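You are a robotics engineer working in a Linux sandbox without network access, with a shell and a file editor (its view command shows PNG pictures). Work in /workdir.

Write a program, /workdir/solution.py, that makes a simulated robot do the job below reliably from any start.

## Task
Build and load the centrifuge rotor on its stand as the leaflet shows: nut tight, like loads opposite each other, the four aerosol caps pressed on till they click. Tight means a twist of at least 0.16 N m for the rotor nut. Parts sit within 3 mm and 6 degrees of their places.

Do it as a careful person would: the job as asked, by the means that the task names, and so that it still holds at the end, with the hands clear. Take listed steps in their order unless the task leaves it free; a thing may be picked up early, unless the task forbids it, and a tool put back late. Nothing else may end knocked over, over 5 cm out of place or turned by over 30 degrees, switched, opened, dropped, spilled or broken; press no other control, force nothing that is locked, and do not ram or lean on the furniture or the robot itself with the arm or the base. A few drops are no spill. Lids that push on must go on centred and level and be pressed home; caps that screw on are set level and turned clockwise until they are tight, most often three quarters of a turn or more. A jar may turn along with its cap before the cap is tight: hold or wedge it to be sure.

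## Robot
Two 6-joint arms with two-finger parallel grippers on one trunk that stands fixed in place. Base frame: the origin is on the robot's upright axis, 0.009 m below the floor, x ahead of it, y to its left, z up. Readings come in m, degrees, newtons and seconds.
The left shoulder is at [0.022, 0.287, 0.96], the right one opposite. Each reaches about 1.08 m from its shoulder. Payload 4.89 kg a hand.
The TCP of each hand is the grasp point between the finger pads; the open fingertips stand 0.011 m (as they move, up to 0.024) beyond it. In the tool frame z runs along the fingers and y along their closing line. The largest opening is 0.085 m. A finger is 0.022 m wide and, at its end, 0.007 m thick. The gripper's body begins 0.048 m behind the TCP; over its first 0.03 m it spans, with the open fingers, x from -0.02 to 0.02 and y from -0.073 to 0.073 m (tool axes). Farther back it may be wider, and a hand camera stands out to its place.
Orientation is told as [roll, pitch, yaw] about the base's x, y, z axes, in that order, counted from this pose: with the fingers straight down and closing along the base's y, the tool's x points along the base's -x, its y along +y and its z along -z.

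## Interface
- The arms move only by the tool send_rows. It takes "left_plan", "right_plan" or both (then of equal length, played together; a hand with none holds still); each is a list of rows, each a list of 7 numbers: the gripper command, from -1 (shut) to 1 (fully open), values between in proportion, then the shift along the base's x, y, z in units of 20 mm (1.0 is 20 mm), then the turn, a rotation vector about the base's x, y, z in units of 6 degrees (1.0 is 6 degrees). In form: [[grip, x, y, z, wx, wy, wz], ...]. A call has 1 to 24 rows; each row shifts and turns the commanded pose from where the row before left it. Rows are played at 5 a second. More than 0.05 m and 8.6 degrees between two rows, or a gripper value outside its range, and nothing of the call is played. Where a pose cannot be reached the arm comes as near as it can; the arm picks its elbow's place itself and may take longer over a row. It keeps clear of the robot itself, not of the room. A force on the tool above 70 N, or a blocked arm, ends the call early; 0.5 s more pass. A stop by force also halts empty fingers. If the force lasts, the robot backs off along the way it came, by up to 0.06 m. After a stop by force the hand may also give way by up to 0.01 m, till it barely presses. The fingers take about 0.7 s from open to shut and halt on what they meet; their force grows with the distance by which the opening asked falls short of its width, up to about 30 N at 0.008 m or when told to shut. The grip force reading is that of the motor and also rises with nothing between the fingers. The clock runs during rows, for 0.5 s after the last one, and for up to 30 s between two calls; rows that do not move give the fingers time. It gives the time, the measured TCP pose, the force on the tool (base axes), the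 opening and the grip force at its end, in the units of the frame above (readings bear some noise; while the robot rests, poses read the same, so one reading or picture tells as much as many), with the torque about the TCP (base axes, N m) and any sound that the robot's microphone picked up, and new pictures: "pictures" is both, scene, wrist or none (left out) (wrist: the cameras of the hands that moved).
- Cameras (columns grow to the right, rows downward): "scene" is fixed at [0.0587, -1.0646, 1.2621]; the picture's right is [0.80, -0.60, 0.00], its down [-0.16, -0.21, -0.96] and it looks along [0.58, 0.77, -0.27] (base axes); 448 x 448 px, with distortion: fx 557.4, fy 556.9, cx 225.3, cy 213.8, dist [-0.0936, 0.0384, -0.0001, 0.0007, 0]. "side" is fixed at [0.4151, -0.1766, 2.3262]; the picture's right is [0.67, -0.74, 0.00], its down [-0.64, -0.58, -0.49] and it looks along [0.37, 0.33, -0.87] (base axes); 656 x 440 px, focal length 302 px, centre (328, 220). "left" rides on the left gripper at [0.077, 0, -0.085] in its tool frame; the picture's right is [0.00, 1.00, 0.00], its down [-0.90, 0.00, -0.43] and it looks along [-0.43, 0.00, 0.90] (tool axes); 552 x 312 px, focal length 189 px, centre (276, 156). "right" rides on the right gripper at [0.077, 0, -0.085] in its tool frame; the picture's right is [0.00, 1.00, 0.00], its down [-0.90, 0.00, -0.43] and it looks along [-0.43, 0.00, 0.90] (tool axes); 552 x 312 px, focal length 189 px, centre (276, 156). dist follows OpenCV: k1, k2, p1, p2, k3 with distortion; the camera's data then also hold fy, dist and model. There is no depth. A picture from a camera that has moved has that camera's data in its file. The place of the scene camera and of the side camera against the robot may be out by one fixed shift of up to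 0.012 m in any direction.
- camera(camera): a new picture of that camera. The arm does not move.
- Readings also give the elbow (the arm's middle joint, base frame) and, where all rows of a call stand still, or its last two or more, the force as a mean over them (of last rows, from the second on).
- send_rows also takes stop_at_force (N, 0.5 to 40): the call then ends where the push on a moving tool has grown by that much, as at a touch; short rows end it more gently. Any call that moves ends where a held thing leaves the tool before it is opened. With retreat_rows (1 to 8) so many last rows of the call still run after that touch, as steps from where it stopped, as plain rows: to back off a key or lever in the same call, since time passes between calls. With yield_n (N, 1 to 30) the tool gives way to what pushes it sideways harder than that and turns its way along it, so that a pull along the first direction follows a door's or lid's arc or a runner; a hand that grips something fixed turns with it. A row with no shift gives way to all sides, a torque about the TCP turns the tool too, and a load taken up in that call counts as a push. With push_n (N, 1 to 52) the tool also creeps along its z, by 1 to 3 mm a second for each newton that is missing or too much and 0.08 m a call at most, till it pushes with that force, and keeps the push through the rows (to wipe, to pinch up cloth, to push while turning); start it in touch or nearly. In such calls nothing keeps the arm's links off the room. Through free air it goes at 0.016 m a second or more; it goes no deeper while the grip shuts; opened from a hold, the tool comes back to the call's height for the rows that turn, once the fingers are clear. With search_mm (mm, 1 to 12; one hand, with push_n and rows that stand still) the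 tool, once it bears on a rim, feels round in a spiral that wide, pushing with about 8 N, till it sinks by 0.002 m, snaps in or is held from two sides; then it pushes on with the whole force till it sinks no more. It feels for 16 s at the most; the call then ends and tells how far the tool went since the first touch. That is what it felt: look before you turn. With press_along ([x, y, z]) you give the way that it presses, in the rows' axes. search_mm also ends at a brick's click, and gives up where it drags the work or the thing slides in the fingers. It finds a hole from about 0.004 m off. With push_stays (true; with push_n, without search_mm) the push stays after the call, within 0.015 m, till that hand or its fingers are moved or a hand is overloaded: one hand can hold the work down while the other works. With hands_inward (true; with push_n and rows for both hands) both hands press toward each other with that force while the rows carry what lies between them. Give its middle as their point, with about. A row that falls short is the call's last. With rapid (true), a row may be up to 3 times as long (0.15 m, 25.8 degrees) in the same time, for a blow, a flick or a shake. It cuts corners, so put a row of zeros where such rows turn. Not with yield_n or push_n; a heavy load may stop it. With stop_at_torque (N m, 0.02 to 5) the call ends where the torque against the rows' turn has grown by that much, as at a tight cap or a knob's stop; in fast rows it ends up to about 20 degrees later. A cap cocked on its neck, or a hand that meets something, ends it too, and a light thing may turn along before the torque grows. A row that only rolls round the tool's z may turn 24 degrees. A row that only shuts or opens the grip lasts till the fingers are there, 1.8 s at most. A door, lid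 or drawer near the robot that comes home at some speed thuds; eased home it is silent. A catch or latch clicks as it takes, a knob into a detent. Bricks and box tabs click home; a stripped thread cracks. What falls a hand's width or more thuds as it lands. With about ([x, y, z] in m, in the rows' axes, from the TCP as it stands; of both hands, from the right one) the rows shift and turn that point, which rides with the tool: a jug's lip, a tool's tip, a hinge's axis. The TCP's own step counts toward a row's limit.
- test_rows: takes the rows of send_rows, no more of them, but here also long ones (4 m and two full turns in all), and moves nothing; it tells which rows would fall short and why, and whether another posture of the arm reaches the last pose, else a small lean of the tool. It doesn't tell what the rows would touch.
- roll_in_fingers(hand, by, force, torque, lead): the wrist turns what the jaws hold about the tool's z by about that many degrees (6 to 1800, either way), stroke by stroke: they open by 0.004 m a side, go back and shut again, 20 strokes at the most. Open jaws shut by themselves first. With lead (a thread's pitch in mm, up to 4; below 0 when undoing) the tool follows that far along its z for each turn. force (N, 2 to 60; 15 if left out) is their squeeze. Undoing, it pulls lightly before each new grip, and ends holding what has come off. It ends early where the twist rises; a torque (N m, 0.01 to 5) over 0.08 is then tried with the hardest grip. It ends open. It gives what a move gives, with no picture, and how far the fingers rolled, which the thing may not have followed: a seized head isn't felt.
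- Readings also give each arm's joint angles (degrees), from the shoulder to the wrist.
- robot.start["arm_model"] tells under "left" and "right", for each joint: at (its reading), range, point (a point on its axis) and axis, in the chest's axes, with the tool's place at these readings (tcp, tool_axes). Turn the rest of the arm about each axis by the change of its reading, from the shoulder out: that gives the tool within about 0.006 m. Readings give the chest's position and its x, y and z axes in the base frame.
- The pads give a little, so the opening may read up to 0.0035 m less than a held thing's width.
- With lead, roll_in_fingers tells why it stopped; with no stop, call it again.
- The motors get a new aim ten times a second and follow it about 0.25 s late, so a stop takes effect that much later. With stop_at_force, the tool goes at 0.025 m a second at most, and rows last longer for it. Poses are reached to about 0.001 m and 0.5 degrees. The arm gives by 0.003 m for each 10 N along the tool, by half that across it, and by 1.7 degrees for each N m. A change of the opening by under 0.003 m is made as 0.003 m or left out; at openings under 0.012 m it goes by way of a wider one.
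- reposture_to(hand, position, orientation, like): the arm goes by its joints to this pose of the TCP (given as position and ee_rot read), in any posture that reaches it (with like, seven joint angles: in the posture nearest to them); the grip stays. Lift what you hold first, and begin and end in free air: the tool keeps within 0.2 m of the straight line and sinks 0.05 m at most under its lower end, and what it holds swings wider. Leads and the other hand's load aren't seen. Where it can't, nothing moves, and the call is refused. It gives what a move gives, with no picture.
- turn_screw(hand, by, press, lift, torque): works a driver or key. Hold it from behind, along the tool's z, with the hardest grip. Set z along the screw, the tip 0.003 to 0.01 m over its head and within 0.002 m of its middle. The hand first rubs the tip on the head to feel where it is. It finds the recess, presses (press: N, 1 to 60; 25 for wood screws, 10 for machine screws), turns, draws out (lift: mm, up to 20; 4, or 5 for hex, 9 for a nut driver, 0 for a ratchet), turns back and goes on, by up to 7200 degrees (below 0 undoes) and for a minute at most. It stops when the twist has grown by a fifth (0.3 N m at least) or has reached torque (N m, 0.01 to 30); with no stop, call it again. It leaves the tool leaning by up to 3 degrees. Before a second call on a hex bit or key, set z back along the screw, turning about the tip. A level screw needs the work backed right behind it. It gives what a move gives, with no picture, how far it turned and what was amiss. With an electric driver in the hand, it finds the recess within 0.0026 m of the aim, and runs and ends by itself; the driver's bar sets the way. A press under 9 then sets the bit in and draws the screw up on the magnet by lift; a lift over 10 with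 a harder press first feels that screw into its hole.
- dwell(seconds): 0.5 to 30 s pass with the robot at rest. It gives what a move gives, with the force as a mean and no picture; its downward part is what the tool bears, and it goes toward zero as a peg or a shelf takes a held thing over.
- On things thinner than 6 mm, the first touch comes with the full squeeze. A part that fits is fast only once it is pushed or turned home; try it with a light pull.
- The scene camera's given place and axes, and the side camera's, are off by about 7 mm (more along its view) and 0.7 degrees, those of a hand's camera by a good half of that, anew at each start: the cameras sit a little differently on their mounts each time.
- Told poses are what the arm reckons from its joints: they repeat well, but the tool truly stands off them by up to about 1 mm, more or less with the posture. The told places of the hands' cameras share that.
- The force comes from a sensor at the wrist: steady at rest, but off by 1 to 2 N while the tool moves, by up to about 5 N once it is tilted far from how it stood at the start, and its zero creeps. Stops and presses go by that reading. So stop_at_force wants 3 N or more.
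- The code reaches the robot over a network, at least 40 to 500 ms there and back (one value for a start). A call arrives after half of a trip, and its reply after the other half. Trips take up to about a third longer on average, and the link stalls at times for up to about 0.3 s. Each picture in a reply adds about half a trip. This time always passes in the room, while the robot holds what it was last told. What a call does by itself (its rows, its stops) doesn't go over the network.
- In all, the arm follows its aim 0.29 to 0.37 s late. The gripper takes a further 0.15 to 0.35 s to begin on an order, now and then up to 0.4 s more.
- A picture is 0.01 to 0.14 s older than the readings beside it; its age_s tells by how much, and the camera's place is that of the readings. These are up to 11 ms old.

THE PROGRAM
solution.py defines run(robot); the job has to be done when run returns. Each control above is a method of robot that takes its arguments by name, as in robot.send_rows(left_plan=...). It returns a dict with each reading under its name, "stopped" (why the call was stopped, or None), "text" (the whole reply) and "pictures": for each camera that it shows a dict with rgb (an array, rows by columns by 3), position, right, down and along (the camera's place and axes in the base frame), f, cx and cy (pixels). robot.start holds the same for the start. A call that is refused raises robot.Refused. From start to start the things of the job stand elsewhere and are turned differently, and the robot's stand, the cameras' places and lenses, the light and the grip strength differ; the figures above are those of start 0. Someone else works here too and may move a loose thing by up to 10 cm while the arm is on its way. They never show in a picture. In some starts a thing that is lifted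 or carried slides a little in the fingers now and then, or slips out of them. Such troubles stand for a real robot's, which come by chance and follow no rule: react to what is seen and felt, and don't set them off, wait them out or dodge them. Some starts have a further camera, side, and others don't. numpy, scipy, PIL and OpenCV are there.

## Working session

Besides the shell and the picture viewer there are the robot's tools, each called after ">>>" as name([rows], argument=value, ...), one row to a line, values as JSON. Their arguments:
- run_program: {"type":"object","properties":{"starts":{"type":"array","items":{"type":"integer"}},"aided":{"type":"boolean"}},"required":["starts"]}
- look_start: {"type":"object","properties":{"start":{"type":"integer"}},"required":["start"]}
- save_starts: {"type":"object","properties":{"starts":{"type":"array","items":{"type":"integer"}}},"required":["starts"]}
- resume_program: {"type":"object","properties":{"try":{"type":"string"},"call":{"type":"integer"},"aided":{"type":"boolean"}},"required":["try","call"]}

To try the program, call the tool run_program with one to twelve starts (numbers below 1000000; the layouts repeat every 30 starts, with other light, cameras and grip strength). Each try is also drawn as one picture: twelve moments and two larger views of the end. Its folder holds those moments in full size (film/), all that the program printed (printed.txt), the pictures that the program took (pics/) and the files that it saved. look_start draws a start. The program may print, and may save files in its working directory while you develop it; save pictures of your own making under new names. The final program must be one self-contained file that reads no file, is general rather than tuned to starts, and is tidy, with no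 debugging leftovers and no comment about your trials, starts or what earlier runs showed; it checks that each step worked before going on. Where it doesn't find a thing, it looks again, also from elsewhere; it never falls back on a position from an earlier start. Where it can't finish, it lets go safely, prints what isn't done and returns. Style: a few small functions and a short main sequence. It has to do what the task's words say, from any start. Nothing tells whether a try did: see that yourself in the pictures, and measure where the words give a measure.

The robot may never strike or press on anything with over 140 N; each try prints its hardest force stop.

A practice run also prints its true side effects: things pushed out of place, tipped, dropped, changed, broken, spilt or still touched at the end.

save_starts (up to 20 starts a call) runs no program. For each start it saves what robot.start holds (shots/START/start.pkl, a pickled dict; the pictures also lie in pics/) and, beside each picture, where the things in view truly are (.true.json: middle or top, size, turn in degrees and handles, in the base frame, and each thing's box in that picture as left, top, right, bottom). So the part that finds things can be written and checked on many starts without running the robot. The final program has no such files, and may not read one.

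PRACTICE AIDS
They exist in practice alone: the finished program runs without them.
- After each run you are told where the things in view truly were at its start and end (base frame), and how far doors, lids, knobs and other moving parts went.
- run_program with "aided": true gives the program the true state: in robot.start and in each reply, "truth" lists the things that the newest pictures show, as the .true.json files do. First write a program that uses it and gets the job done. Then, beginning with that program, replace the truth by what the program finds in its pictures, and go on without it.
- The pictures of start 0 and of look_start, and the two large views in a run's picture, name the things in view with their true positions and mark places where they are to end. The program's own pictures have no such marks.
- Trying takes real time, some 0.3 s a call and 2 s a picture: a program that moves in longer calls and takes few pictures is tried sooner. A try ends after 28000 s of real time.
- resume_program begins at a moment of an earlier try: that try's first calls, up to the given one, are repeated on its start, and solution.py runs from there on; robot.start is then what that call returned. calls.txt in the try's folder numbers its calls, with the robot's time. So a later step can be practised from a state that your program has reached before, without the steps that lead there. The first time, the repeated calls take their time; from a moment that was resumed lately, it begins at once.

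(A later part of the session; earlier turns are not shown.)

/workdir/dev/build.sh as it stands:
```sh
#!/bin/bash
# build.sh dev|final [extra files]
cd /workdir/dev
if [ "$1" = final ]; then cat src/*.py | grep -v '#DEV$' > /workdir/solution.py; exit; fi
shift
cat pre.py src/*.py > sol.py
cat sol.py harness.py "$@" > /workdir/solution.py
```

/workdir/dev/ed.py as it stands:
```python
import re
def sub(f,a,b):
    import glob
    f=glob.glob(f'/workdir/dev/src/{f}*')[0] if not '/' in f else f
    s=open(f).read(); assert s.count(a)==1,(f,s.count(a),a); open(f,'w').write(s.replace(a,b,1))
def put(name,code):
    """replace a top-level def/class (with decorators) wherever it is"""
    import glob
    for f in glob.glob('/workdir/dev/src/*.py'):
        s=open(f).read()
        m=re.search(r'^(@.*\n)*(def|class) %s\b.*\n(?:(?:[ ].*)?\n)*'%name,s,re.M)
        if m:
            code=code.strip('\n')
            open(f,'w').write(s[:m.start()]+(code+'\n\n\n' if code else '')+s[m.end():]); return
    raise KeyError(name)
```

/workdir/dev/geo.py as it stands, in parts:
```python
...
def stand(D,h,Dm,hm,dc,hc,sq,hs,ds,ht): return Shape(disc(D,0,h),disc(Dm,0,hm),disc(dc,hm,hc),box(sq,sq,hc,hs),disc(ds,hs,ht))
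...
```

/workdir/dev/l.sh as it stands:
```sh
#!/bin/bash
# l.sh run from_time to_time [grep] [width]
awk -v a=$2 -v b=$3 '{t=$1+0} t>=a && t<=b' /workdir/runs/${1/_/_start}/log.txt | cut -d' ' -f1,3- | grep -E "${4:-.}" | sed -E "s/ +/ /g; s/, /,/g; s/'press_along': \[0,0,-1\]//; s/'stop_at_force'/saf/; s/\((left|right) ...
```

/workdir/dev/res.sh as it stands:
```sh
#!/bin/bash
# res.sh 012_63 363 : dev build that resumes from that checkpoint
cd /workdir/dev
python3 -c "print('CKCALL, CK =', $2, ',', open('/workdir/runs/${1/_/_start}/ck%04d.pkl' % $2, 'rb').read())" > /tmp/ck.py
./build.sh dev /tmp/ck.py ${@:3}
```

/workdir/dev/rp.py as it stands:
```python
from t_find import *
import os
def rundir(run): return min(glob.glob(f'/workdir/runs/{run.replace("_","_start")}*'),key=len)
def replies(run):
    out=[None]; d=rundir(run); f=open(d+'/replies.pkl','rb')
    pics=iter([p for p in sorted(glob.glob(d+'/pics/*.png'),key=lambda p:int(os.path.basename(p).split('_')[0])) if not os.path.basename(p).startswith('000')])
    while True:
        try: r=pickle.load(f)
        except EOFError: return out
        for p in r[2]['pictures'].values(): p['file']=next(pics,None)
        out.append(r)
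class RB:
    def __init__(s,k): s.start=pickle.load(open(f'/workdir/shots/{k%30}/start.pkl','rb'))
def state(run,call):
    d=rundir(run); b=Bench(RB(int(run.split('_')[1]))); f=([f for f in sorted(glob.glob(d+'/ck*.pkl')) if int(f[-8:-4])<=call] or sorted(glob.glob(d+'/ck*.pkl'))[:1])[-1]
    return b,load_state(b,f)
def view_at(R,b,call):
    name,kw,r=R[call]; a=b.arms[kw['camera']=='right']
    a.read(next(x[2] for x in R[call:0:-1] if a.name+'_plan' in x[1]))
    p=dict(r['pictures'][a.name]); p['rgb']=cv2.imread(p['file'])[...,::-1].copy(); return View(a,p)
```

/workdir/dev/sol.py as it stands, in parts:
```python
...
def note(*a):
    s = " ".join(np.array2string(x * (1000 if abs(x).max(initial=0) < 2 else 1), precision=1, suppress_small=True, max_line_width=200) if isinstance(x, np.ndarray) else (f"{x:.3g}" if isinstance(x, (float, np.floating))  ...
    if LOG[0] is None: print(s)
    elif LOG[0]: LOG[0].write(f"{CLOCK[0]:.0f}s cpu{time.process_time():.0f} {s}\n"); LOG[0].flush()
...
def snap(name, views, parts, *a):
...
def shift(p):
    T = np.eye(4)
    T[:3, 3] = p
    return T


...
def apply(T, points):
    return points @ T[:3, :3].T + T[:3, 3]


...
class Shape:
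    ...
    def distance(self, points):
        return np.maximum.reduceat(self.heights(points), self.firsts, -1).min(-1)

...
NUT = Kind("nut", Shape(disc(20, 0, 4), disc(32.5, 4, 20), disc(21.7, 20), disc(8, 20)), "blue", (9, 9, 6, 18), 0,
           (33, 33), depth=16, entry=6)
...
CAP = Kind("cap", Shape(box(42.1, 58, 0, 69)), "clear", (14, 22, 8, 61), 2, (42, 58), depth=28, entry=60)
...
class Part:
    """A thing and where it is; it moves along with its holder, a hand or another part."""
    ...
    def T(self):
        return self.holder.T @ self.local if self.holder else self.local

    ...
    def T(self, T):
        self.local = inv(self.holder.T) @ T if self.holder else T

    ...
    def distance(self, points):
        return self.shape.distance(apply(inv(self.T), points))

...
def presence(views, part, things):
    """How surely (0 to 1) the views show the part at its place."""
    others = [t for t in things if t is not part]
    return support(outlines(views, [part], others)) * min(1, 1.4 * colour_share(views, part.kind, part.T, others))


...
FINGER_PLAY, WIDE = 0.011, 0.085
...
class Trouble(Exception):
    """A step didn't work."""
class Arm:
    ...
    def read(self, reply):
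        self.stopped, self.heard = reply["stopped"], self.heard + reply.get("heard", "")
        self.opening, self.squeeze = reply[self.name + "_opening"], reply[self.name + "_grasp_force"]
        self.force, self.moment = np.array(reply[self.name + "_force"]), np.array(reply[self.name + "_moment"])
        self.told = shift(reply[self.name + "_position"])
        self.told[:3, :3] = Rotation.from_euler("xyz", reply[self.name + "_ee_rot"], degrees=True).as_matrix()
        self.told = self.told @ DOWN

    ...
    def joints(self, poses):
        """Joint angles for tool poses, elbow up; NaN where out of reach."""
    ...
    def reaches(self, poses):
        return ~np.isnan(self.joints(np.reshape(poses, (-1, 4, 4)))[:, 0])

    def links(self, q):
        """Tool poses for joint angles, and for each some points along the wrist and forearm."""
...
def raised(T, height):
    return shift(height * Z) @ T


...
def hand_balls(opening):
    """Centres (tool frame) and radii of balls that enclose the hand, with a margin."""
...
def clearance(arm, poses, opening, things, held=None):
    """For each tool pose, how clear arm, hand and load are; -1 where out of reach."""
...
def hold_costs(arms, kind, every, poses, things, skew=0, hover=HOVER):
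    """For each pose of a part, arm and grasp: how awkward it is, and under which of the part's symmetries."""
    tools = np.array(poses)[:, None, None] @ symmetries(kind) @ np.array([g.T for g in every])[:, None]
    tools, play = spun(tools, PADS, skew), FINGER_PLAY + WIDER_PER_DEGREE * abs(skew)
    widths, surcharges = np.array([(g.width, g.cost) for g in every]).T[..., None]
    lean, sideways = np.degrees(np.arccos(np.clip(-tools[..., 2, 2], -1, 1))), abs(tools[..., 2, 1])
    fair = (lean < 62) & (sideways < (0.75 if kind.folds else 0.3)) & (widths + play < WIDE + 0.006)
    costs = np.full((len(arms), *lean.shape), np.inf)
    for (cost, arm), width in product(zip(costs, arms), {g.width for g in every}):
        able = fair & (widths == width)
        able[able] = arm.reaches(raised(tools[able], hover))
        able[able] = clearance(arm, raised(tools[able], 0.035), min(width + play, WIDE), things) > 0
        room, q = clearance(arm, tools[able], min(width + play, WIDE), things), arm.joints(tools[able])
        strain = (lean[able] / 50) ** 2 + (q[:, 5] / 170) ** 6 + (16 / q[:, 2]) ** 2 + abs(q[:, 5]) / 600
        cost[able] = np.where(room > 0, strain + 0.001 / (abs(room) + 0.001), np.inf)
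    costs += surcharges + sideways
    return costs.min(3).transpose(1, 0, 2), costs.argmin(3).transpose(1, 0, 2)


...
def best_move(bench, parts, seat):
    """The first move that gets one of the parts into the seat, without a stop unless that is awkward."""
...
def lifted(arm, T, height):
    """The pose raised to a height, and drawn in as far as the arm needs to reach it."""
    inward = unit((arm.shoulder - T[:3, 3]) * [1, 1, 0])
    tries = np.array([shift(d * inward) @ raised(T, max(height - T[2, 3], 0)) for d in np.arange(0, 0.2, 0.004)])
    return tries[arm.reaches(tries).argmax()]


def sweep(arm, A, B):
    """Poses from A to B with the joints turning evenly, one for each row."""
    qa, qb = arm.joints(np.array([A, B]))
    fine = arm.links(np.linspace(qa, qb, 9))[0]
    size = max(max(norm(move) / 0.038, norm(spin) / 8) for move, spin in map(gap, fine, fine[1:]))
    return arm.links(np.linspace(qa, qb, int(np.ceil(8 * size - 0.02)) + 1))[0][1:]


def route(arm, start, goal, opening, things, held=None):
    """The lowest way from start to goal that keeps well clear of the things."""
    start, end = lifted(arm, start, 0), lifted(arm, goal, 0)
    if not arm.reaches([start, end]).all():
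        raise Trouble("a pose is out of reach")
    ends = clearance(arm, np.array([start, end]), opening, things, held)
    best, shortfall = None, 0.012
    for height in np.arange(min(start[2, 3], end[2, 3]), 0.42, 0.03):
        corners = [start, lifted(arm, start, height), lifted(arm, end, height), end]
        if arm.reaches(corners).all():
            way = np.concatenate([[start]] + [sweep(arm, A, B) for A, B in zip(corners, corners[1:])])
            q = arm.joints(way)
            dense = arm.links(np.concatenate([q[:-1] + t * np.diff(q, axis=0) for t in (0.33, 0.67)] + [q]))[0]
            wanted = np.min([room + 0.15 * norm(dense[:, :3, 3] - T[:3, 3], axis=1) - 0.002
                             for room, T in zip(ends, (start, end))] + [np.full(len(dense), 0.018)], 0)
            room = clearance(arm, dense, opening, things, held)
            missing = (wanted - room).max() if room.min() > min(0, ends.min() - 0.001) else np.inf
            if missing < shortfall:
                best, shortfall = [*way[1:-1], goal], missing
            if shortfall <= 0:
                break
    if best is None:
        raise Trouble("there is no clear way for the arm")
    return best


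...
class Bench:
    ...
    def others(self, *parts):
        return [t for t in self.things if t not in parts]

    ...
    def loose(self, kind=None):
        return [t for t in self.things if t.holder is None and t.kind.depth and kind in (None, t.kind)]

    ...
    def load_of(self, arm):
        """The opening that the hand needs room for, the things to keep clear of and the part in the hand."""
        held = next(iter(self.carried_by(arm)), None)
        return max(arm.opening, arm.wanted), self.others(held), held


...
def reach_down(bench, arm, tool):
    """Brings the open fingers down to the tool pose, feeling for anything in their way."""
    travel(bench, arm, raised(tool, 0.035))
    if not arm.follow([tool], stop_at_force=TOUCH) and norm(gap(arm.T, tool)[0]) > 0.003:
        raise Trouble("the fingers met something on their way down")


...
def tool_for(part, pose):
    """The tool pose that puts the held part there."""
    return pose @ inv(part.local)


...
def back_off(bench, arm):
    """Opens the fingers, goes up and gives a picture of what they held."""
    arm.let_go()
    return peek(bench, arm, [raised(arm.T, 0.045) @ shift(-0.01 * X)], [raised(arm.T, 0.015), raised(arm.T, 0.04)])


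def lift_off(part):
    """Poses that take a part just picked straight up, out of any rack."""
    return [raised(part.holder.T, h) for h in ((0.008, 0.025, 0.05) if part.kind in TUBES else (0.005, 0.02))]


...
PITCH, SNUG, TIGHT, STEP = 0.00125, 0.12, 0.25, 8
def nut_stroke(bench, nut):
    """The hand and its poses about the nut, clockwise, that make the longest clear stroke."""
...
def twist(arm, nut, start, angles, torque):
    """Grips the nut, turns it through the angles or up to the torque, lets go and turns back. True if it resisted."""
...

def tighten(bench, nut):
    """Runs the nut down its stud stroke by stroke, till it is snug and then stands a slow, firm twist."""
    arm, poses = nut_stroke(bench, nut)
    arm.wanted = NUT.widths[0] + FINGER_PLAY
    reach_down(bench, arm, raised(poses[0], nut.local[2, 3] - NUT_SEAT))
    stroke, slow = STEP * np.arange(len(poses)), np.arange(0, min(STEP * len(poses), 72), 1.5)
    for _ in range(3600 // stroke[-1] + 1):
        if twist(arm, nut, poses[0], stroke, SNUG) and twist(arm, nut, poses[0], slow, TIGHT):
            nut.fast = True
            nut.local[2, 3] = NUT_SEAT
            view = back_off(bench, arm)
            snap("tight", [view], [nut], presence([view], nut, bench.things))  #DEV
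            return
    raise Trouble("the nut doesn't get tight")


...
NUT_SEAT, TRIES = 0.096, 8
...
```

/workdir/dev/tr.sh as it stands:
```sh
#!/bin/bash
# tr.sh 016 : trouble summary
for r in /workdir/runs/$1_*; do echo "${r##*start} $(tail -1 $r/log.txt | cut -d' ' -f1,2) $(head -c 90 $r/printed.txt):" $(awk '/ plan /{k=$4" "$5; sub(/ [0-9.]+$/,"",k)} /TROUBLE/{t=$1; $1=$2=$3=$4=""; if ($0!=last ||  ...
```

```bash
cd /workdir/dev && grep -h "\] tight" ../runs/01[126]_*/log.txt | awk '{printf "%s ",$NF}'; echo; ./l.sh 016_66 570 745 '' 150 | grep -v -E ' #[0-9]+ [lr][0-9]+ \[|held' | head -60; ./l.sh 016_47 955 1000 '' 150 | head -30
```

```text
0.799 0.586 0.69 0.791 0.468 0.774 0.727 0.603 0.525 0.56 0.844 0.77 0.897 0.794 0.604 0.681 0.841 0.751 0.821 0.614 0.723 0.756 0.567 0.729 0.777 0.406 0.451 0.832 0.645 0.598 0.517 0.692 
573s hold 0.949 [-0.1 -0.5 -0.1] [-0.1,0.1,0.0] 0.869 [-0. -0.5 -0.2] [-0.1,0.1,0.0] 
573s [50] swing [-0.1 0.1 0. ] [-0.0,0.2,0.1] now 0.159 0.758
580s #269 l16 {saf: 4} [948.7 102.1 851. ] [-0.2,-20.1,2.8] F [0.3,0.7,-0.2] o 0.0288 31 
580s lowered [ 0.4 0.7 -0.4] [0.4,-0.0,-0.1]
584s [51] swing [0.6 0.1 0. ] [0.0,-0.1,-0.1] now 0.0821 0.86
584s [52] seated yellow adapter 0.972
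584s == checkpoint call 272 red adapter
584s plan red adapter 6.47 left (45,40,0) [754.1 135.8 0. ] [1027.9 33.3 25.7] True
587s [53] pick red adapter [ 0.2 0. -0. ] [ 0. 0. 135.4] 0.953
590s #276 l1 {saf: 4} [742.7 135.5 818.2] [-0.1,-39.7,1.9] F [0.6,0.6,-0.2] o 0.0559 0.1 
590s [54] close [-0.4 -0. 0. ] [ 0. 0. 67.2] 0.964
599s hold 0.941 [0.2 0.1 0.2] [0.0,0.2,-0.0] 0.861 [0. 0.1 0.4] [0.0,0.4,-0.0] 
599s [56] swing [ 0.3 0.1 -0. ] [-0.0,2.8,-0.1] now 2.85 0.701
605s #283 l16 {saf: 4} [1018.3 32.6 847.7] [-0.2,-37.3,2.9] F [0.6,0.4,0.9] o 0.0449 30.2 STOP row 16 : touch
605s lowered [-0.8 -0.3 3.6] [-0.1,0.0,0.0]
622s #284 l3 {push 5.6,,'search_mm': 4} [1015.6 34.9 846.9] [-0.9,-39.7,2.3] F [7.5,-2.4,3.8] o 0.0449 30.6 the left tool went since the first touch: 
622s eased [-0.1 1.2 3.2] [-0.5,-2.4,-1.0]
626s hold 0.936 [-0.4 -0.4 0.1] [0.0,-0.0,-0.0] 0.858 [-0.7 -0.4 0.4] [0.0,0.2,-0.0] 
626s [58] swing [0.5 0.8 0. ] [0.0,-3.5,-0.1] now -0.617 0.707
629s #289 l16 {saf: 4} [1016.7 33.7 901.4] [0.2,-40.9,2.2] F [0.0,-0.5,-0.1] o 0.0449 30.8 STOP row 8 : touch
629s lowered [-0.6 0.1 58.1] [0.2,-0.1,-0.3]
636s #290 l3 {push 6.1,,'search_mm': 4} [1015.1 33.9 846.7] [0.0,-41.0,2.4] F [-0.1,0.3,1.6] o 0.0449 30.3 STOP row 3 : it sank and bears again,or is 
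636s eased [-2.1 0.1 3.4] [0.0,-0.2,-0.2]
640s hold 0.943 [0.1 0.1 0.1] [-0.1,0.3,0.0] 0.861 [-0.1 0.1 0.3] [-0.0,0.5,0.0] 
640s [60] swing [-0.7 -0.4 -0.1] [-0.0,-2.8,0.1] now -3.45 0.769
643s #295 l16 {saf: 4} [1013.6 33.7 900.1] [-0.2,-43.7,3.0] F [-0.4,0.3,-0.3] o 0.0449 30.7 STOP row 8 : touch
643s lowered [ 0.2 0.6 57.5] [-0.0,0.3,0.1]
653s #296 l3 {push 5.4,,'search_mm': 4} [1012.6 34.1 846.3] [-0.1,-43.5,2.9] F [1.3,0.1,1.8] o 0.0449 30.6 STOP row 3 : it sank and bears again,or is 
653s eased [-1.1 1. 3.6] [0.0,0.5,0.1]
656s hold 0.92 [-0.3 -0.3 -0.2] [0.1,0.6,-0.1] 0.82 [-0.1 -0.3 -0.5] [0.1,0.4,-0.0] 
656s [62] swing [0.1 0.3 0. ] [-0.0,6.9,0.0] now 3.42 0.649
660s #301 l16 {saf: 4} [1019.2 34.6 884.9] [-0.3,-37.5,2.8] F [0.1,-0.3,-0.4] o 0.0449 30.6 STOP row 9 : touch
660s lowered [ 0.3 -0.9 41.3] [-0.3,0.2,-0.1]
682s #302 l3 {push 5.4,,'search_mm': 4} [1016.6 34.2 847. ] [-0.2,-38.4,2.8] F [3.0,-1.1,3.6] o 0.0449 31 the left tool went since the first touch: [-
682s eased [-1.1 -1.1 3.5] [-0.1,-0.7,-0.1]
685s hold 0.654 [-0. -0. 0.] [-0.1,-0.2,0.1] 0.59 [-0.7 0.1 1.1] [0.0,0.5,-0.0] 
685s [64] swing [-0.2 0.9 -0. ] [-0.0,-2.2,0.2] now 1.18 0.669
691s #307 l16 {saf: 4} [1016.6 34. 849. ] [0.1,-39.4,3.0] F [-0.6,0.0,0.0] o 0.0449 30.8 STOP row 14 : touch
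691s lowered [-0.9 0.7 5.7] [0.2,0.4,0.0]
696s #308 l3 {push 6.5,,'search_mm': 4} [1013.7 34.7 846.9] [-0.2,-40.7,3.3] F [0.9,-0.7,1.2] o 0.0449 30.5 STOP row 3 : it sank and bears again,or is
696s eased [-1.9 1.2 3.9] [0.0,-0.9,0.1]
696s !! TROUBLE the red adapter doesn't go in
696s == checkpoint call 308 recover
699s hold 0.929 [0.4 0. 0.1] [0.1,-0.8,-0.1] 0.835 [ 0.7 0. -0.1] [0.1,-1.3,-0.1] 
699s plan aside red adapter 3.72 left (45,0,0) [1025.7 34.1 114.1] [740. 10. 0.] False
704s hold 0.958 [-0.3 0.1 0. ] [0.0,-0.2,-0.0] 0.884 [-0.7 0.2 0.4] [0.0,0.1,-0.0] 
704s [65] down
708s #313 l9 {saf: 4} [729.5 16.4 818. ] [0.1,-40.0,-29.9] F [0.7,-0.9,2.6] o 0.0449 30.7 
708s lowered [-0.3 0.4 0.4] [0.0,-0.0,0.1]
718s [66] again []
718s == checkpoint call 322 red adapter
718s plan red adapter 6.8 left (45,-50,0) [692.4 326.8 0. ] [1027. 35. 25.6] True
723s [67] pick red adapter [0.6 0.2 0. ] [ 0. 0. 12.4] 0.96
723s [68] doubt cap 0.37 0.858 [848.4 256.8 21.1] [849.5 257.1 21.1]
727s #326 l1 {saf: 4} [696.4 334.3 822.6] [-0.2,50.0,66.0] F [0.0,-0.1,0.0] o 0.0564 0.1 
727s [69] close [0.8 0.3 0. ] [ 0. 0. 122.1] 0.94
742s hold 0.935 [ 0.1 -0.5 0. ] [0.0,-0.5,0.0] 0.857 [ 0. -0.5 0.1] [0.0,-0.5,0.0] 
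742s [71] swing [-0.9 -0. 0. ] [-0.0,-0.9,-0.1] now 0.266 0.866
956s #415 l1 [822.4 100.4 878. ] [-0.1,53.8,96.4] F [1.3,2.2,-0.2] o 0.0695 0.1 
957s #416 l3 [822.1 105.7 915.8] [-0.1,53.8,96.4] F [1.4,1.6,-0.5] o 0.0695 0.2 
957s [124] swing [ 1.9 -1.1 0.1] [0.0,-0.7,-0.3] now 3.6 0.535
957s [125] seated cap 0.643
957s == checkpoint call 417 cap
957s plan cap 5.48 left (58,40,0) [631.3 46.2 21.1] [759.1 10.8 81.1] True
961s #418 l13 [688.3 96.2 867.6] [-0.5,50.2,40.6] F [0.9,2.2,-0.2] o 0.0695 0 
961s [126] pick cap [1. 0.2 0. ] [ 0. -0. -239.2] 0.784
963s #420 l3 [679.2 87.4 797.3] [0.0,50.0,40.8] F [0.1,1.9,-0.5] o 0.0695 0 
966s #421 l1 {saf: 4} [679.1 87.7 762.9] [0.0,50.1,40.8] F [1.0,2.0,-0.6] o 0.0695 0 
966s [127] close [0.7 0.1 0. ] [ 0. 0. -735.1] 0.725
968s #423 l1 [679.2 87.7 763.1] [0.0,50.1,40.8] F [0.8,2.3,0.1] o 0.0587 35.6 
968s !! TROUBLE there is no clear way for the arm
968s == checkpoint call 423 recover
970s #424 l4 [679.1 87.5 848. ] [-0.1,50.0,40.8] F [0.4,1.2,-1.2] o 0.0587 35.8 
970s hold 0.704 [ 0.2 -0.6 -0.1] [0.3,0.6,-0.2] 0.622 [ 0.3 -0.6 -0.4] [0.2,0.5,-0.2] 
970s plan aside cap 3.72 left (59,0,0) [632.1 45.8 106.7] [800. 235. 0.] False
976s #426 l24 [805.7 235.1 931.9] [-0.3,-40.4,0.2] F [1.3,-1.7,0.3] o 0.0587 35.3 
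978s #427 l3 [794.8 236.2 829. ] [-0.3,-40.4,0.2] F [1.1,-0.4,0.0] o 0.0587 35.3 
978s hold 0.787 [0.2 0.5 0.1] [0.0,-0.1,-0.0] 0.706 [0.5 0.5 0.4] [0.0,-1.1,-0.0] 
978s [128] down
982s #429 l9 {saf: 4} [795.3 235.4 799.9] [-0.1,-40.4,0.1] F [1.6,-1.2,1.4] o 0.0587 36.1 STOP row 9 : touch
982s lowered [ 0.4 -0.1 0.5] [-0.0,0.0,0.1]
983s #430 l1 [795.3 235.4 799.9] [-0.1,-40.4,0.1] F [1.7,-0.9,0.8] o 0.0695 0 
985s #431 l3 [802.1 235.6 851. ] [-0.1,-40.3,0.1] F [1.3,-0.7,0.3] o 0.0695 0 
988s #433 l10 [722. 64.5 957.7] [0.1,2.4,-28.1] F [1.0,0.6,0.9] o 0.0851 0.1 
990s #435 l7 [661.3 80.3 963. ] [-0.1,-17.5,21.5] F [1.7,-1.1,0.7] o 0.0851 0 
994s #437 l13 [675.5 106.6 962.4] [0.0,-17.6,-78.3] F [0.3,0.8,1.4] o 0.0851 0.1 
994s [129] again []
994s == checkpoint call 438 cap
```

```bash
cd /workdir/dev && grep -E "#(281|283|284|287|290|293|296|299|302|305|308) " ../runs/016_start66/log.txt | sed -E 's/.*#([0-9]+).* F (\[[^]]*\]) M (\[[^]]*\]).*/\1 \2 \3/'; ./l.sh 016_66 742 790 'lowered|eased|plan'; cat > t15.py <<'E'
from rp import *
b,seats=state('016_66',272); R=replies('016_66'); a=b.arms[0]; a.read(R[290][2])
c,r=hand_balls(0.045); P=np.r_[apply(a.T,c),a.links(a.joints(a.T[None]))[1][0]]; r=np.r_[r,[.06]*8]; c=np.r_[c,np.ones((8,3))]
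for t in b.things:
    d=t.distance(P)-r
    if d.min()<.02: note(t.kind.name,t.middle,float(d.min()*1000),c[d.argmin()])
print(a.joints(a.T[None]).round(), R[290][2]['text'][-300:])
E
python3 t15.py; python3 - <<'E'
import cv2,numpy as np
cv2.imwrite('/tmp/a.png',cv2.imread('/workdir/runs/016_start66/snap056.jpg')[624:])
E
```

```text
281 [0.7, 0.0, -0.4] [-0.02, 0.18, 0.04]
283 [0.6, 0.4, 0.9] [-0.04, 0.3, 0.03]
284 [7.5, -2.4, 3.8] [-0.04, -0.24, 0.13]
287 [0.4, 0.7, 0.1] [-0.1, 0.18, -0.02]
290 [-0.1, 0.3, 1.6] [-0.03, 0.18, 0.03]
293 [0.3, 0.4, -0.6] [-0.06, 0.12, -0.01]
296 [1.3, 0.1, 1.8] [0.04, 0.16, 0.03]
299 [0.4, 0.6, -0.6] [-0.09, 0.14, -0.03]
302 [3.0, -1.1, 3.6] [-0.1, -0.06, 0.05]
305 [0.4, 1.1, 0.5] [-0.16, 0.23, -0.05]
308 [0.9, -0.7, 1.2] [0.02, 0.14, 0.07]
748s lowered [ 0.8 -0.8 -0.9] [-0.1,-0.1,-0.0]
751s plan red adapter 3.58 left (45,10,0) [740.5 10. -0. ] [884.1 26.3 25.7] True
776s lowered [ 0.1 0.1 -0.7] [0.0,0.3,0.1]
779s plan red tube 4.89 left (19,40,0) [ 791.9 -219.3 4. ] [1026.9 34. 31.5] True
stand [956.   29.8  54.8] 14.1 [ 12.  -21.2 -41.3]
cross [956.   29.8  73. ] 14.9 [11.  22.5 21.4]
nut [956.   29.8 106. ] 6.39 [ 12.   21.2 -41.3]
bucket [1027.9   33.3   50.6] -0.675 [11.  22.5 21.4]
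bucket [961.3 -41.6  50.7] 19 [  7.  -32.5  -0.6]
bucket [884.1  26.3  50.6] 15.2 [ 82.   0. -96.]
yellow adapter [961.3 -42.   59.8] 11.2 [ 12.  -40.5 -23.6]
yellow adapter [953.  101.8  59.8] 9.75 [ 12.   40.5 -23.6]
[[ 18.  78.  23. 141. 103.  15.]] the left tool went since the first touch: [-0.0011, 0.0004, -0.0534]
chest position: [-0.0, 0.0, 0.9601]
chest axes: [[1.0, 0.0, 0.0001], [0.0, 1.0, 0.0], [-0.0001, 0.0, 1.0]]
stopped in row 3 (left hand): it sank and bears again, or is held from two sides; the commanded pose is now the measured one
```

```bash
cd /workdir/dev && python3 - <<'E'
from ed import *
sub('6_','''        able = fair & (widths == width)
        able[able] = arm.reaches(raised(tools[able], hover))
        able[able] = clearance(arm, raised(tools[able], 0.035), min(width + play, WIDE), things) > 0
        room, q = clearance(arm, tools[able], min(width + play, WIDE), things), arm.joints(tools[able])
        strain = (lean[able] / 50) ** 2 + (q[:, 5] / 170) ** 6 + (16 / q[:, 2]) ** 2 + abs(q[:, 5]) / 600
        cost[able] = np.where(room > 0, strain + 0.001 / (abs(room) + 0.001), np.inf)
''','''        able, room = fair & (widths == width), np.ones(lean.shape)
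        able[able] = arm.reaches(raised(tools[able], hover))
        for rise, opening in ((0, width + play), (0, width), (0.035, width + play)):
            room[able] = np.minimum(room[able], clearance(arm, raised(tools[able], rise), min(opening, WIDE), things))
            able &= room > 0
        q = arm.joints(tools[able])
        strain = (lean[able] / 50) ** 2 + (q[:, 5] / 170) ** 6 + (16 / q[:, 2]) ** 2 + abs(q[:, 5]) / 600
        cost[able] = strain + 0.001 / (room[able] + 0.001)
''')
E
./build.sh dev; cat > t15.py <<'E'
from rp import *
b,seats=state('016_47',417); seat=[s for s in seats if s not in b.things][0]; m=best_move(b,b.loose(CAP),seat)
b,seats=state('016_47',423); a=b.arms[0]; op,things,held=b.load_of(a)
over=raised(tool_for(held,m.goal),.08); tries=np.array([lifted(a,T,T[2,3]+rise) for rise in np.arange(0,.16,.01) for T in [over@shift(s*Y) for s in (.055,-.055)]])
c=clearance(a,tries,op,things,held); print((c*1000).round()[:8]); g=tries[(c>.008).argmax()]; s=lift_off(held)[-1]
print(a.joints(np.array([s,g])).round(), clearance(a,np.array([s,g]),op,things,held))
for h in np.arange(.05,.42,.06):
    cs=[s,lifted(a,s,h),lifted(a,g,h),g]; way=np.concatenate([[s]]+[sweep(a,A,B) for A,B in zip(cs,cs[1:])]) if a.reaches(cs).all() else np.array([s])
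    print(round(h,2),a.reaches(cs),(clearance(a,way,op,things,held)*1000).round().astype(int).tolist())
E
python3 t15.py
```

```text
plan cap 5.49 left (58, 40, 0) [631.3  46.2  21.1] [759.1  10.8  81.1] True
[20. 20. 23. 20. 30. 30. 30. 30.]
[[  6.  57.  62.  79.  56.  34.]
 [ 23.  34.  90. 158. 107.  25.]] [-5.09249568e-05  1.99211985e-02]
0.05 [ True  True  True  True] [0, 1, -6, -10, -5, -2, -2, -2, -5, -3, -3, -1, 4, 17, 20]
0.11 [ True  True  True  True] [0, 1, 1, 5, 4, 1, 0, 1, 6, 3, 4, 2, 2, 9, 17, 20]
0.17 [ True  True  True  True] [0, -1, -2, 18, 30, 30, 30, 30, 19, 16, 12, 10, 5, 4, 5, 15, 17, 20]
0.23 [ True  True  True  True] [0, -3, -2, 30, 30, 30, 30, 30, 30, 30, 30, 29, 17, 10, 9, 15, 16, 16, 23, 20]
0.29 [ True  True  True  True] [0, -5, -7, 16, 30, 30, 30, 30, 30, 30, 30, 30, 30, 30, 30, 30, 30, 30, 30, 30, 30, 30, 20]
0.35 [ True  True  True  True] [0, -7, -10, 10, 30, 30, 30, 30, 30, 30, 30, 30, 30, 30, 30, 30, 30, 30, 30, 30, 30, 30, 30, 30, 30, 30, 20]
0.41 [ True  True  True  True] [0, -12, -6, 8, 30, 30, 30, 30, 30, 30, 30, 30, 30, 30, 30, 30, 30, 30, 30, 30, 30, 30, 30, 30, 30, 30, 30, 30, 30, 20]
```

```bash
cd /workdir/dev && python3 - <<'E'
from ed import *
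sub('6_','''    start, end = lifted(arm, start, 0), lifted(arm, goal, 0)
''','''    def climb(T, height):
        return [lifted(arm, T, h) for h in (*np.arange(T[2, 3], height, 0.07), height)]

    start, end = lifted(arm, start, 0), lifted(arm, goal, 0)
''')
sub('6_','''corners = [start, lifted(arm, start, height), lifted(arm, end, height), end]''','''corners = climb(start, height) + climb(end, height)[::-1]''')
import glob,re
for f in sorted(glob.glob('../runs/01[126]_*/log.txt')):
    print(f[-10:-8],*[('%.0f'%float(m[1]) if (m:=re.search(r"push_n': ([\d.]+)",l)) else '-') for l in open(f) if 'heard: snap' in l],end=' | ')
E
```

```text
30 27 | 31 16 23 15 20 | 32 | 33 | 34 22 22 21 18 | 36 15 22 15 | 38 | 39 16 17 16 25 | 35 25 20 21 28 | 37 19 26 21 25 | 40 18 25 14 25 | 41 20 23 24 17 | 42 | 43 24 18 16 14 | 44 36 15 28 30 | 45 24 24 20 | 46 21 29 16 22 | 49 18 20 18 28 | 59 15 25 10 15 | 63 | 47 29 14 19 28 | 48 24 27 27 15 | 50 25 20 20 28 | 51 25 29 25 16 | 52 18 30 17 28 | 53 26 17 23 16 | 54 24 29 20 38 | 55 24 23 14 19 | 56 23 28 18 26 | 57 22 20 24 19 | 58 29 24 10 27 | 66 27 26 11 24 | 
```

```bash
cd /workdir/dev && python3 - <<'E'
from ed import *
put('tighten','''
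def tighten(bench, nut):
    """Runs the nut down its stud stroke by stroke, till it is snug and then twice stands a slow, firm twist."""
    arm, poses = nut_stroke(bench, nut)
    arm.wanted = NUT.widths[0] + FINGER_PLAY
    reach_down(bench, arm, raised(poses[0], nut.local[2, 3] - NUT_SEAT))
    stroke, slow = STEP * np.arange(len(poses)), np.arange(0, min(STEP * len(poses), 72), 1.5)
    for _ in range(3600 // stroke[-1] + 1):
        if all(twist(arm, nut, poses[0], *how) for how in ((stroke, SNUG), (slow, TIGHT), (slow, TIGHT))):
            nut.fast, nut.local[2, 3] = True, NUT_SEAT
            view = back_off(bench, arm)
            snap("tight", [view], [nut], presence([view], nut, bench.things))  #DEV
            return
    raise Trouble("the nut doesn't get tight")
''')
E
cat > x_top.py <<'E'
_press = press
def press(arm, zero, most):
    return _press(arm, zero, most) if most == 52 else "snap" in arm.heard
E
c=$(grep -m1 -E "checkpoint call [0-9]+ cap" ../runs/016_start66/log.txt | awk '{print $6}'); echo $c; ./res.sh 016_66 $c x_top.py
```

```text
441
```

>>> resume_program(try="016_start66", call=441)

```text
start 66: the program ran to its end; ended at 1356 s after 183 calls; force stops 0; side effects: none; picture: runs/017_start66/film.png
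truly, at the start (base frame, m): rotor stand middle [0.956, 0.03, 0.79], turned 92.0 degrees; rotor cross middle [0.963, -0.239, 0.759], turned 94.0 degrees; rotor bucket middle [1.008, 0.201, 0.773], turned -98.0 degrees; yellow tube adapter middle [0.742, -0.026, 0.777], turned -31.0 degrees; short yellow sample tube middle [0.783, -0.143, 0.782], turned -83.0 degrees; short yellow sample tube middle [0.788, -0.181, 0.782], turned -83.0 degrees; rotor bucket middle [1.099, 0.43, 0.773], turned 11.0 degrees; red tube adapter middle [0.693, 0.327, 0.777], turned -114.0 degrees; long red sample tube middle [0.792, -0.219, 0.794], turned -83.0 degrees; rotor bucket middle [0.94, 0.304, 0.773], turned -33.0 degrees; yellow tube adapter middle [0.82, 0.459, 0.777], turned 74.0 degrees; short yellow sample tube middle [0.797, -0.256, 0.782], turned -83.0 degrees; short yellow sample tube middle [0.801, -0.294, 0.782], turned -83.0 degrees; rotor bucket middle [0.939, 0.423, 0.773], turned -110.0 degrees; red tube adapter middle [0.754, 0.136, 0.777], turned -178.0 degrees; long red sample tube middle [0.806, -0.332, 0.794], turned -83.0 degrees
truly, at the end (base frame, m): rotor stand middle [0.956, 0.03, 0.79], turned 92.0 degrees; rotor cross middle [0.956, 0.03, 0.808], turned 92.0 degrees; rotor bucket middle [0.959, -0.041, 0.786], turned -88.0 degrees; yellow tube adapter middle [0.958, -0.041, 0.796], turned -88.0 degrees; short yellow sample tube middle [0.963, 0.102, 0.827], turned -38.0 degrees; short yellow sample tube middle [0.94, 0.101, 0.827], turned -51.0 degrees; rotor bucket middle [0.885, 0.026, 0.786], turned 2.0 degrees; red tube adapter middle [1.027, 0.033, 0.796], turned 2.0 degrees; long red sample tube middle [1.028, 0.034, 0.822], turned -66.0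 degrees; rotor bucket middle [1.027, 0.033, 0.786], turned 2.0 degrees; yellow tube adapter middle [0.952, 0.102, 0.796], turned 92.0 degrees; short yellow sample tube middle [0.969, -0.04, 0.827], turned -7.0 degrees; short yellow sample tube middle [0.946, -0.042, 0.827], turned -18.0 degrees; rotor bucket middle [0.953, 0.102, 0.786], turned -88.0 degrees; red tube adapter middle [0.884, 0.027, 0.796], turned -177.0 degrees; long red sample tube middle [0.883, 0.027, 0.822], turned -65.0 degrees
Done.
```

```bash
cd /workdir/dev && ./tr.sh 017; ./l.sh 017_66 0 1500 'push|plan|lowered|eased|swing|TROU|o 0.01[0-9]* 0' 165 | head -70
```

```text
66 1356s cpu17 Done.: 1144s [cap] moved;
958s plan cap 6.34 left (58,-40,0) [766.5 212.1 0. ] [1026.5 34.5 80.8] True
984s [4] swing [-0. -0.1 0. ] [-0.0,0.3,0.1] now -2.39 0.405
990s lowered [0.7 0.1 0.4] [0.1,-0.2,-0.1]
993s [5] swing [-0.3 0.3 0. ] [-0.0,-0.1,-0.1] now -2.48 0.538
999s #458 l24 [1016. 34.1 946.1] [-0.2,-42.3,3.3] F [0.0,0.3,0.1] o 0.0161 0.1 
1000s #459 l1 [1016.2 34.3 930.4] [-0.1,-42.3,3.2] F [1.0,0.4,0.3] o 0.0156 0.1 
1003s #460 l14 {saf: 4} [1015.9 34.4 910.8] [-0.2,-42.6,3.3] F [0.1,0.7,1.5] o 0.0161 0.1 STOP row 14 : touch
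1005s #461 l4 {push 12.3,} [1016.1 34.1 910.2] [-0.4,-43.2,3.5] F [0.7,0.8,12.1] o 0.0161 0.1 
1007s #462 l4 {push 16.7,} [1016.4 34. 909.9] [-0.4,-43.4,3.5] F [1.0,1.0,15.7] o 0.0161 0.1 
1008s #463 l4 {push 21.1,} [1016. 34. 909.3] [-0.5,-43.7,3.6] F [1.1,1.2,20.6] o 0.0161 0.1 
1010s #464 l4 {push 25.6,} [1017.1 34.3 908.3] [-0.6,-44.1,3.6] F [3.2,0.7,25.8] o 0.0161 0.3 heard: snap
1012s #465 l4 {push 2.3,} [1016.6 34.1 909.4] [-0.3,-42.8,3.4] F [0.6,0.8,4.3] o 0.0161 0 
1013s #466 l1 [1014.8 34.4 933.5] [-0.1,-42.2,3.3] F [0.6,0.1,0.7] o 0.0161 0 
1013s plan cap 9.1 left (58,50,0) [656.2 201.5 21.1] [740. 10. 0.] False
1038s lowered [ 0.4 -0.1 0.5] [0.0,0.1,0.1]
1041s plan cap 4.07 right (42,30,0) [740.6 9.8 0. ] [959.2 -42. 81.2] True
1063s [13] swing [-0.1 0.2 0. ] [0.0,-0.5,0.1] now -1.69 0.74
1070s lowered [ 0.8 0.1 -0.2] [-0.1,-0.2,-0.1]
1073s [14] swing [-0. 0.1 0. ] [0.0,-0.3,-0.3] now -2.01 0.591
1075s #494 r1 [956.7 -38.4 931.5] [-2.6,-30.2,4.9] F [0.0,-0.3,-0.2] o 0.0156 0.1 
1078s #495 r13 {saf: 4} [957.1 -38.3 912. ] [-2.6,-30.2,4.9] F [-0.1,0.3,1.4] o 0.0156 0 STOP row 13 : touch
1080s #496 r4 {push 11.8,} [956.7 -38.4 911.4] [-2.5,-30.7,4.7] F [0.5,-0.4,11.5] o 0.0156 0.1 
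1082s #497 r4 {push 16.2,} [957.2 -38.6 911.2] [-2.5,-30.9,4.7] F [-0.2,-0.7,15.6] o 0.0161 0.3 
1084s #498 r4 {push 20.6,} [957.4 -38.9 910.9] [-2.5,-31.1,4.6] F [-0.1,-0.8,19.2] o 0.0161 0.3 
1085s #499 r4 {push 25.1,} [956.9 -39.1 910.4] [-2.6,-31.3,4.7] F [-0.4,-1.8,24.2] o 0.0163 1.1 
1088s #500 r4 {push 29.5,} [957.2 -38. 908.9] [-2.3,-31.3,4.7] F [-1.5,-1.4,28.5] o 0.0175 7.5 heard: snap
1090s #501 r4 {push 1.8,} [956.9 -37.8 909.7] [-2.4,-30.4,4.6] F [0.3,-0.7,4.1] o 0.0132 0 
1092s #502 r1 [955.6 -38.8 933.9] [-2.3,-29.8,4.6] F [-0.1,-0.7,0.0] o 0.0161 0 
1092s plan cap 5.37 left (58,-50,0) [883.8 252.9 21.1] [949.9 101.8 81. ] True
1098s #503 r24 [ 480.1 -520. 1065.1] [0.1,-0.2,0.1] F [0.8,-0.9,0.1] o 0.0161 0.1 
1116s [19] swing [ 0.5 0.5 -0. ] [-0.0,0.1,0.1] now 0.447 0.535
1123s lowered [ 0.1 -0. -0.1] [0.1,-0.1,0.2]
1126s [20] swing [0.2 0.4 0. ] [-0.0,1.6,-0.2] now 2.08 0.62
1131s #519 l19 [952.1 106.8 932.7] [-2.3,-20.2,4.4] F [0.6,0.4,1.0] o 0.0156 0.1 
1134s #520 l14 {saf: 4} [952.3 106.9 912.1] [-2.3,-20.1,4.4] F [0.4,0.8,1.9] o 0.0156 0.1 STOP row 14 : touch
1136s #521 l4 {push 13.0,} [952.3 106.4 911.3] [-2.4,-20.4,4.4] F [0.1,1.0,12.0] o 0.0156 0.2 
1138s #522 l4 {push 17.4,} [952.4 106.3 910.2] [-2.5,-20.7,4.5] F [-0.8,0.7,16.4] o 0.0161 0.7 heard: snap
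1139s #523 l4 {push 3.0,} [952.5 106.2 910.6] [-2.3,-20.2,4.4] F [0.2,0.6,4.0] o 0.0156 0.1 
1140s #524 l1 [951.8 107.7 934.5] [-2.3,-20.1,3.8] F [-0.2,-0.1,-0.1] o 0.0156 0.1 
1140s plan cap 5.47 left (58,60,0) [769.4 367. 21.1] [885.3 25. 81.1] True
1144s !! TROUBLE a part is no longer where it was
1154s plan cap 9.32 left (58,70,0) [819.8 383.8 21.1] [722.8 25.1 21.1] False
1173s lowered [-0.1 -0.5 0.8] [-0.5,0.4,-0.0]
1176s plan cap 5.09 left (58,50,0) [723.4 24.5 21.1] [885.3 25. 81.1] True
1193s [31] swing [ 0.2 1.2 -0. ] [0.1,1.2,0.0] now 0.726 0.725
1199s lowered [ 0.3 -0.1 5.4] [0.1,-0.1,-0.2]
1217s #558 l3 {push 6.0,,'search_mm': 4} [877.6 25.2 877.3] [0.7,-53.0,1.6] F [-2.5,1.8,5.5] o 0.0588 30.8 the left tool went since the first touch: [-0.0004,-0.0005
1217s eased [ 1.3 -0.4 -0.8] [0.5,-2.1,-1.3]
1220s [32] swing [-1. 0.2 -0.2] [-0.0,0.9,0.2] now 1.58 0.608
1223s #562 l8 [888.6 26.4 930.5] [-0.1,-11.7,3.5] F [0.0,0.3,0.6] o 0.0156 0.1 
1226s #563 l13 {saf: 4} [889. 26.7 911.1] [-0.1,-11.7,3.5] F [0.3,0.9,2.4] o 0.0156 0 STOP row 13 : touch
1228s #564 l4 {push 12.6,} [888.5 26.7 910.6] [-0.2,-11.9,3.5] F [1.0,1.1,12.5] o 0.0156 0 
1230s #565 l4 {push 17.0,} [888.9 26.7 910.6] [-0.2,-12.0,3.5] F [0.4,1.5,16.8] o 0.0156 0.1 
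1231s #566 l4 {push 21.4,} [889.1 26.9 909.5] [-0.2,-12.2,3.5] F [2.1,1.6,20.4] o 0.0156 0.5 heard: snap
1233s #567 l4 {push 2.6,} [889.1 26.8 909.8] [-0.1,-11.7,3.5] F [0.3,0.9,3.5] o 0.0156 0.1 
1234s #568 l1 [887. 26.3 934.5] [-0.1,-11.7,3.5] F [-0.4,0.2,0.6] o 0.0156 0.1 
1238s [34] swing [ 1. -1.4 0.1] [0.0,-3.1,-0.3] now -5.61 0.714
1238s [35] swing [-2. -0.3 -0.1] [0.0,-1.2,-0.2] now -3.25 0.759
1238s [36] swing [ 0.3 -1. -0. ] [-0.0,-0.1,-0.6] now 1.98 0.639
1238s [37] swing [-0.6 0.2 -0.1] [-0.0,0.4,-0.8] now 1.94 0.635
1280s [38] swing [ 0.3 -0.6 0.1] [-0.0,-4.4,-0.2] now -3.21 0.659
1280s [39] swing [ 0.8 -0.1 0.1] [0.0,-3.9,-0.5] now -2.66 0.566
1280s [40] swing [ 0.9 -1. 0.1] [-0.0,0.7,-0.3] now 2.67 0.63
1280s [41] swing [ 0.5 -0.9 0.1] [-0.0,0.4,-0.2] now 2.37 0.604
1350s [42] swing [-0.7 0.8 -0.1] [-0.0,-0.8,0.1] now 0.38 0.707
1350s [43] swing [-0.5 0.8 -0.2] [0.0,-1.2,0.1] now -0.0273 0.746
1350s [44] swing [-0.4 0.6 -0.1] [-0.0,-0.1,-0.2] now -1.26 0.629
1350s [45] swing [-0.6 0.9 -0.1] [-0.0,0.1,-0.2] now 2.43 0.616
```

```bash
cd /workdir/dev && python3 - <<'E'
from ed import *
put('tighten','''
def tighten(bench, nut):
    """Runs the nut down its stud stroke by stroke, till it is snug and then twice stands a slow, firm twist."""
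    arm, poses = nut_stroke(bench, nut)
    arm.wanted = NUT.widths[0] + FINGER_PLAY
    reach_down(bench, arm, raised(poses[0], nut.local[2, 3] - NUT_SEAT))
    stroke, slow = STEP * np.arange(len(poses)), np.arange(0, min(STEP * len(poses), 72), 1.5)
    for _ in range(3600 // stroke[-1] + 1):
        if all(twist(arm, nut, poses[0], *how) for how in ((stroke, SNUG), (slow, TIGHT), (slow, TIGHT))):
            break
    else:
        raise Trouble("the nut doesn't get tight")
    view, home = back_off(bench, arm), Part(NUT, bench.stand.T @ shift(NUT_SEAT * Z))
    snap("tight", [view], [home], presence([view], home, bench.others(nut)), presence([view], nut, bench.things))  #DEV
    if presence([view], home, bench.others(nut)) < presence([view], nut, bench.things) - 0.2:
        raise Trouble("the nut jams above the cross")
    nut.T, nut.fast = home.T, True
''')
E
for r in ../runs/01[26]_* ../runs/017*; do grep -B7 -A16 -E "TROUBLE (a part is no|the part is no|the fingers didn)" $r/log.txt | grep -E "plan|doubt|found|TROUBLE|match" | cut -d' ' -f1,3- | sed -E 's/ +/ /g; s/\[[0-9]+\] //' | cut -c1-95 | head -5| sed "s/^/${r: -2} /"; done
```

```text
35 324s plan bucket 3.59 left (58, 10, 0) [638.6 390.1 0. ] [904.8 56.3 16.1] True
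35 329s doubt cap 0.379 0.751 [711.8 484.4 21.1] [712.6 480.6 21.1]
35 329s !! TROUBLE a part is no longer where it was
35 340s plan bucket 3.59 left (58, 10, 0) [638.6 390.2 -0. ] [904.8 56.3 16.1] True
41 64s plan cross 3.7 right (35, 20, 0) [ 905.5 -213.2 0. ] [860. 100.6 50. ] True
41 77s !! TROUBLE the part is no longer between the fingers
41 86s doubt cross 0.061 0.0615 [ 905.8 -212.3 23. ] [ 903.8 -212. 23. ]
41 86s match cross 0.68 [ 973.9 -264.2 23. ] [ 0. 0. 1000.]
41 86s plan cross 3.76 right (35, 20, 0) [ 973.9 -264.2 0. ] [860. 100.6 50. ] True
42 469s match bucket 0.38 [1027.1 246.1 42. ] [ 36.6 66.3 -997.1]
42 469s plan bucket 3.67 left (58, 0, 0) [920.7 316.3 0. ] [840.9 104.5 16.1] True
42 475s doubt red adapter 0.204 0.842 [968.2 236. 41.5] [970.7 236.1 41.5]
42 475s !! TROUBLE a part is no longer where it was
42 488s plan bucket 3.67 left (58, 0, 0) [920.7 316.3 -0. ] [840.9 104.5 16.1] True
44 606s plan red adapter 4.41 right (45, 30, 0) [672.6 370.8 0. ] [977.1 -36.2 25.7] True
44 626s doubt cap 0.233 0.585 [788.7 328.4 21.1] [791.5 327.3 21.1]
44 626s !! TROUBLE a part is no longer where it was
44 649s plan red adapter 4.41 right (45, 30, 0) [674.4 370.1 0. ] [977.1 -36.2 25.7] True
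44 946s plan cap 5.69 right (58, 30, 0) [725.8 97.6 21.1] [977. -36.8 81.1] True
45 93s !! TROUBLE the fingers didn't close on the part
45 105s doubt cross 0.133 0.237 [ 912.1 -168.8 23. ] [ 916.8 -166.9 23. ]
45 105s doubt red tube 0.308 0.631 [ 750.8 -274.5 58.5] [ 751.2 -275.1 58.5]
45 105s match cross 0.72 [ 854.9 -172.3 23. ] [ 0. 0. 1000.]
45 105s plan cross 3.82 right (35, 20, 0) [ 854.9 -172.3 0. ] [856.8 106.6 50. ] True
49 726s plan cap 5.3 right (58, 50, 0) [643.7 112.8 21.1] [892.4 53.5 81.2] True
49 737s doubt cap 0.0139 0 [659.5 82. 21. ] [659. 64.5 21. ]
49 737s !! TROUBLE a part is no longer where it was
49 755s match cap 0.48 [717. 58.6 34.5] [ 0. 0. 1000.]
49 755s match cap 0.86 [723.2 46.6 21.1] [-1000. 0. 0.]
63 414s doubt cap 0.357 0.592 [717.8 156.8 21.1] [719.4 154.5 21.1]
63 414s plan bucket 3.36 left (58, 0, 0) [696.5 250.3 0. ] [811.7 199.8 16.1] True
63 416s doubt cap 0.397 0.823 [719.4 154.5 21.1] [717.3 156. 21.1]
63 416s !! TROUBLE a part is no longer where it was
63 425s plan bucket 3.36 left (58, 0, 0) [695.1 250.4 0. ] [811.7 199.8 16.1] True
52 618s plan red adapter 3.75 left (45, 10, 0) [829.2 386.4 0. ] [928.3 124.6 25.7] True
52 622s doubt red adapter 0.104 0.271 [626.7 454.6 42.5] [637. 468. 42.5]
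52 622s !! TROUBLE a part is no longer where it was
52 636s found red adapter 0.843 1 [623.4 472.3 14.4] [-1000. 0. 0.]
52 641s plan red adapter 3.75 left (45, 10, 0) [829. 386.5 -0. ] [928.3 124.6 25.7] True
54 731s plan cap 8.84 right (58, -60, 0) [733.8 191.3 21.1] [ 830. -365. 0.] False
54 741s doubt cap 0.127 0.695 [806.6 195.3 21.1] [805.6 197.7 21.1]
54 741s !! TROUBLE a part is no longer where it was
54 760s plan cap 8.8 right (58, -60, 0) [733.9 192.4 21.1] [ 830. -365. 0.] False
56 763s plan cap 5.46 right (58, 50, 0) [609.3 331.6 21.1] [836.3 -1.4 81. ] True
56 777s doubt cap 0.402 0.771 [619.6 298.4 21.1] [620.1 296.4 21.1]
56 777s doubt cap 0.406 0.664 [680.2 445.7 21.1] [679.7 444.3 21.1]
56 777s !! TROUBLE a part is no longer where it was
56 796s plan cap 5.45 right (58, 50, 0) [611. 329.7 21.1] [836.3 -1.4 81. ] True
57 502s plan red tube 3.71 right (19, 20, 0) [ 731.8 -291.3 4. ] [920.4 -3.4 31.7] True
57 512s doubt red tube 0.34 0.619 [ 738.4 -404.3 58.5] [ 740.1 -405.6 58.5]
57 512s !! TROUBLE a part is no longer where it was
57 521s plan red tube 3.71 right (19, 20, 0) [ 731.7 -291.9 4. ] [920.4 -3.4 31.7] True
66 1140s plan cap 5.47 left (58, 60, 0) [769.4 367. 21.1] [885.3 25. 81.1] True
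66 1144s doubt cap 0.0266 0 [802.6 367. 21. ] [785.7 366.2 21. ]
66 1144s !! TROUBLE a part is no longer where it was
66 1154s found cap 0.753 1 [854.3 385. 21.1] [-1000. 0. 0.]
66 1154s plan cap 9.32 left (58, 70, 0) [819.8 383.8 21.1] [722.8 25.1 21.1] False
```

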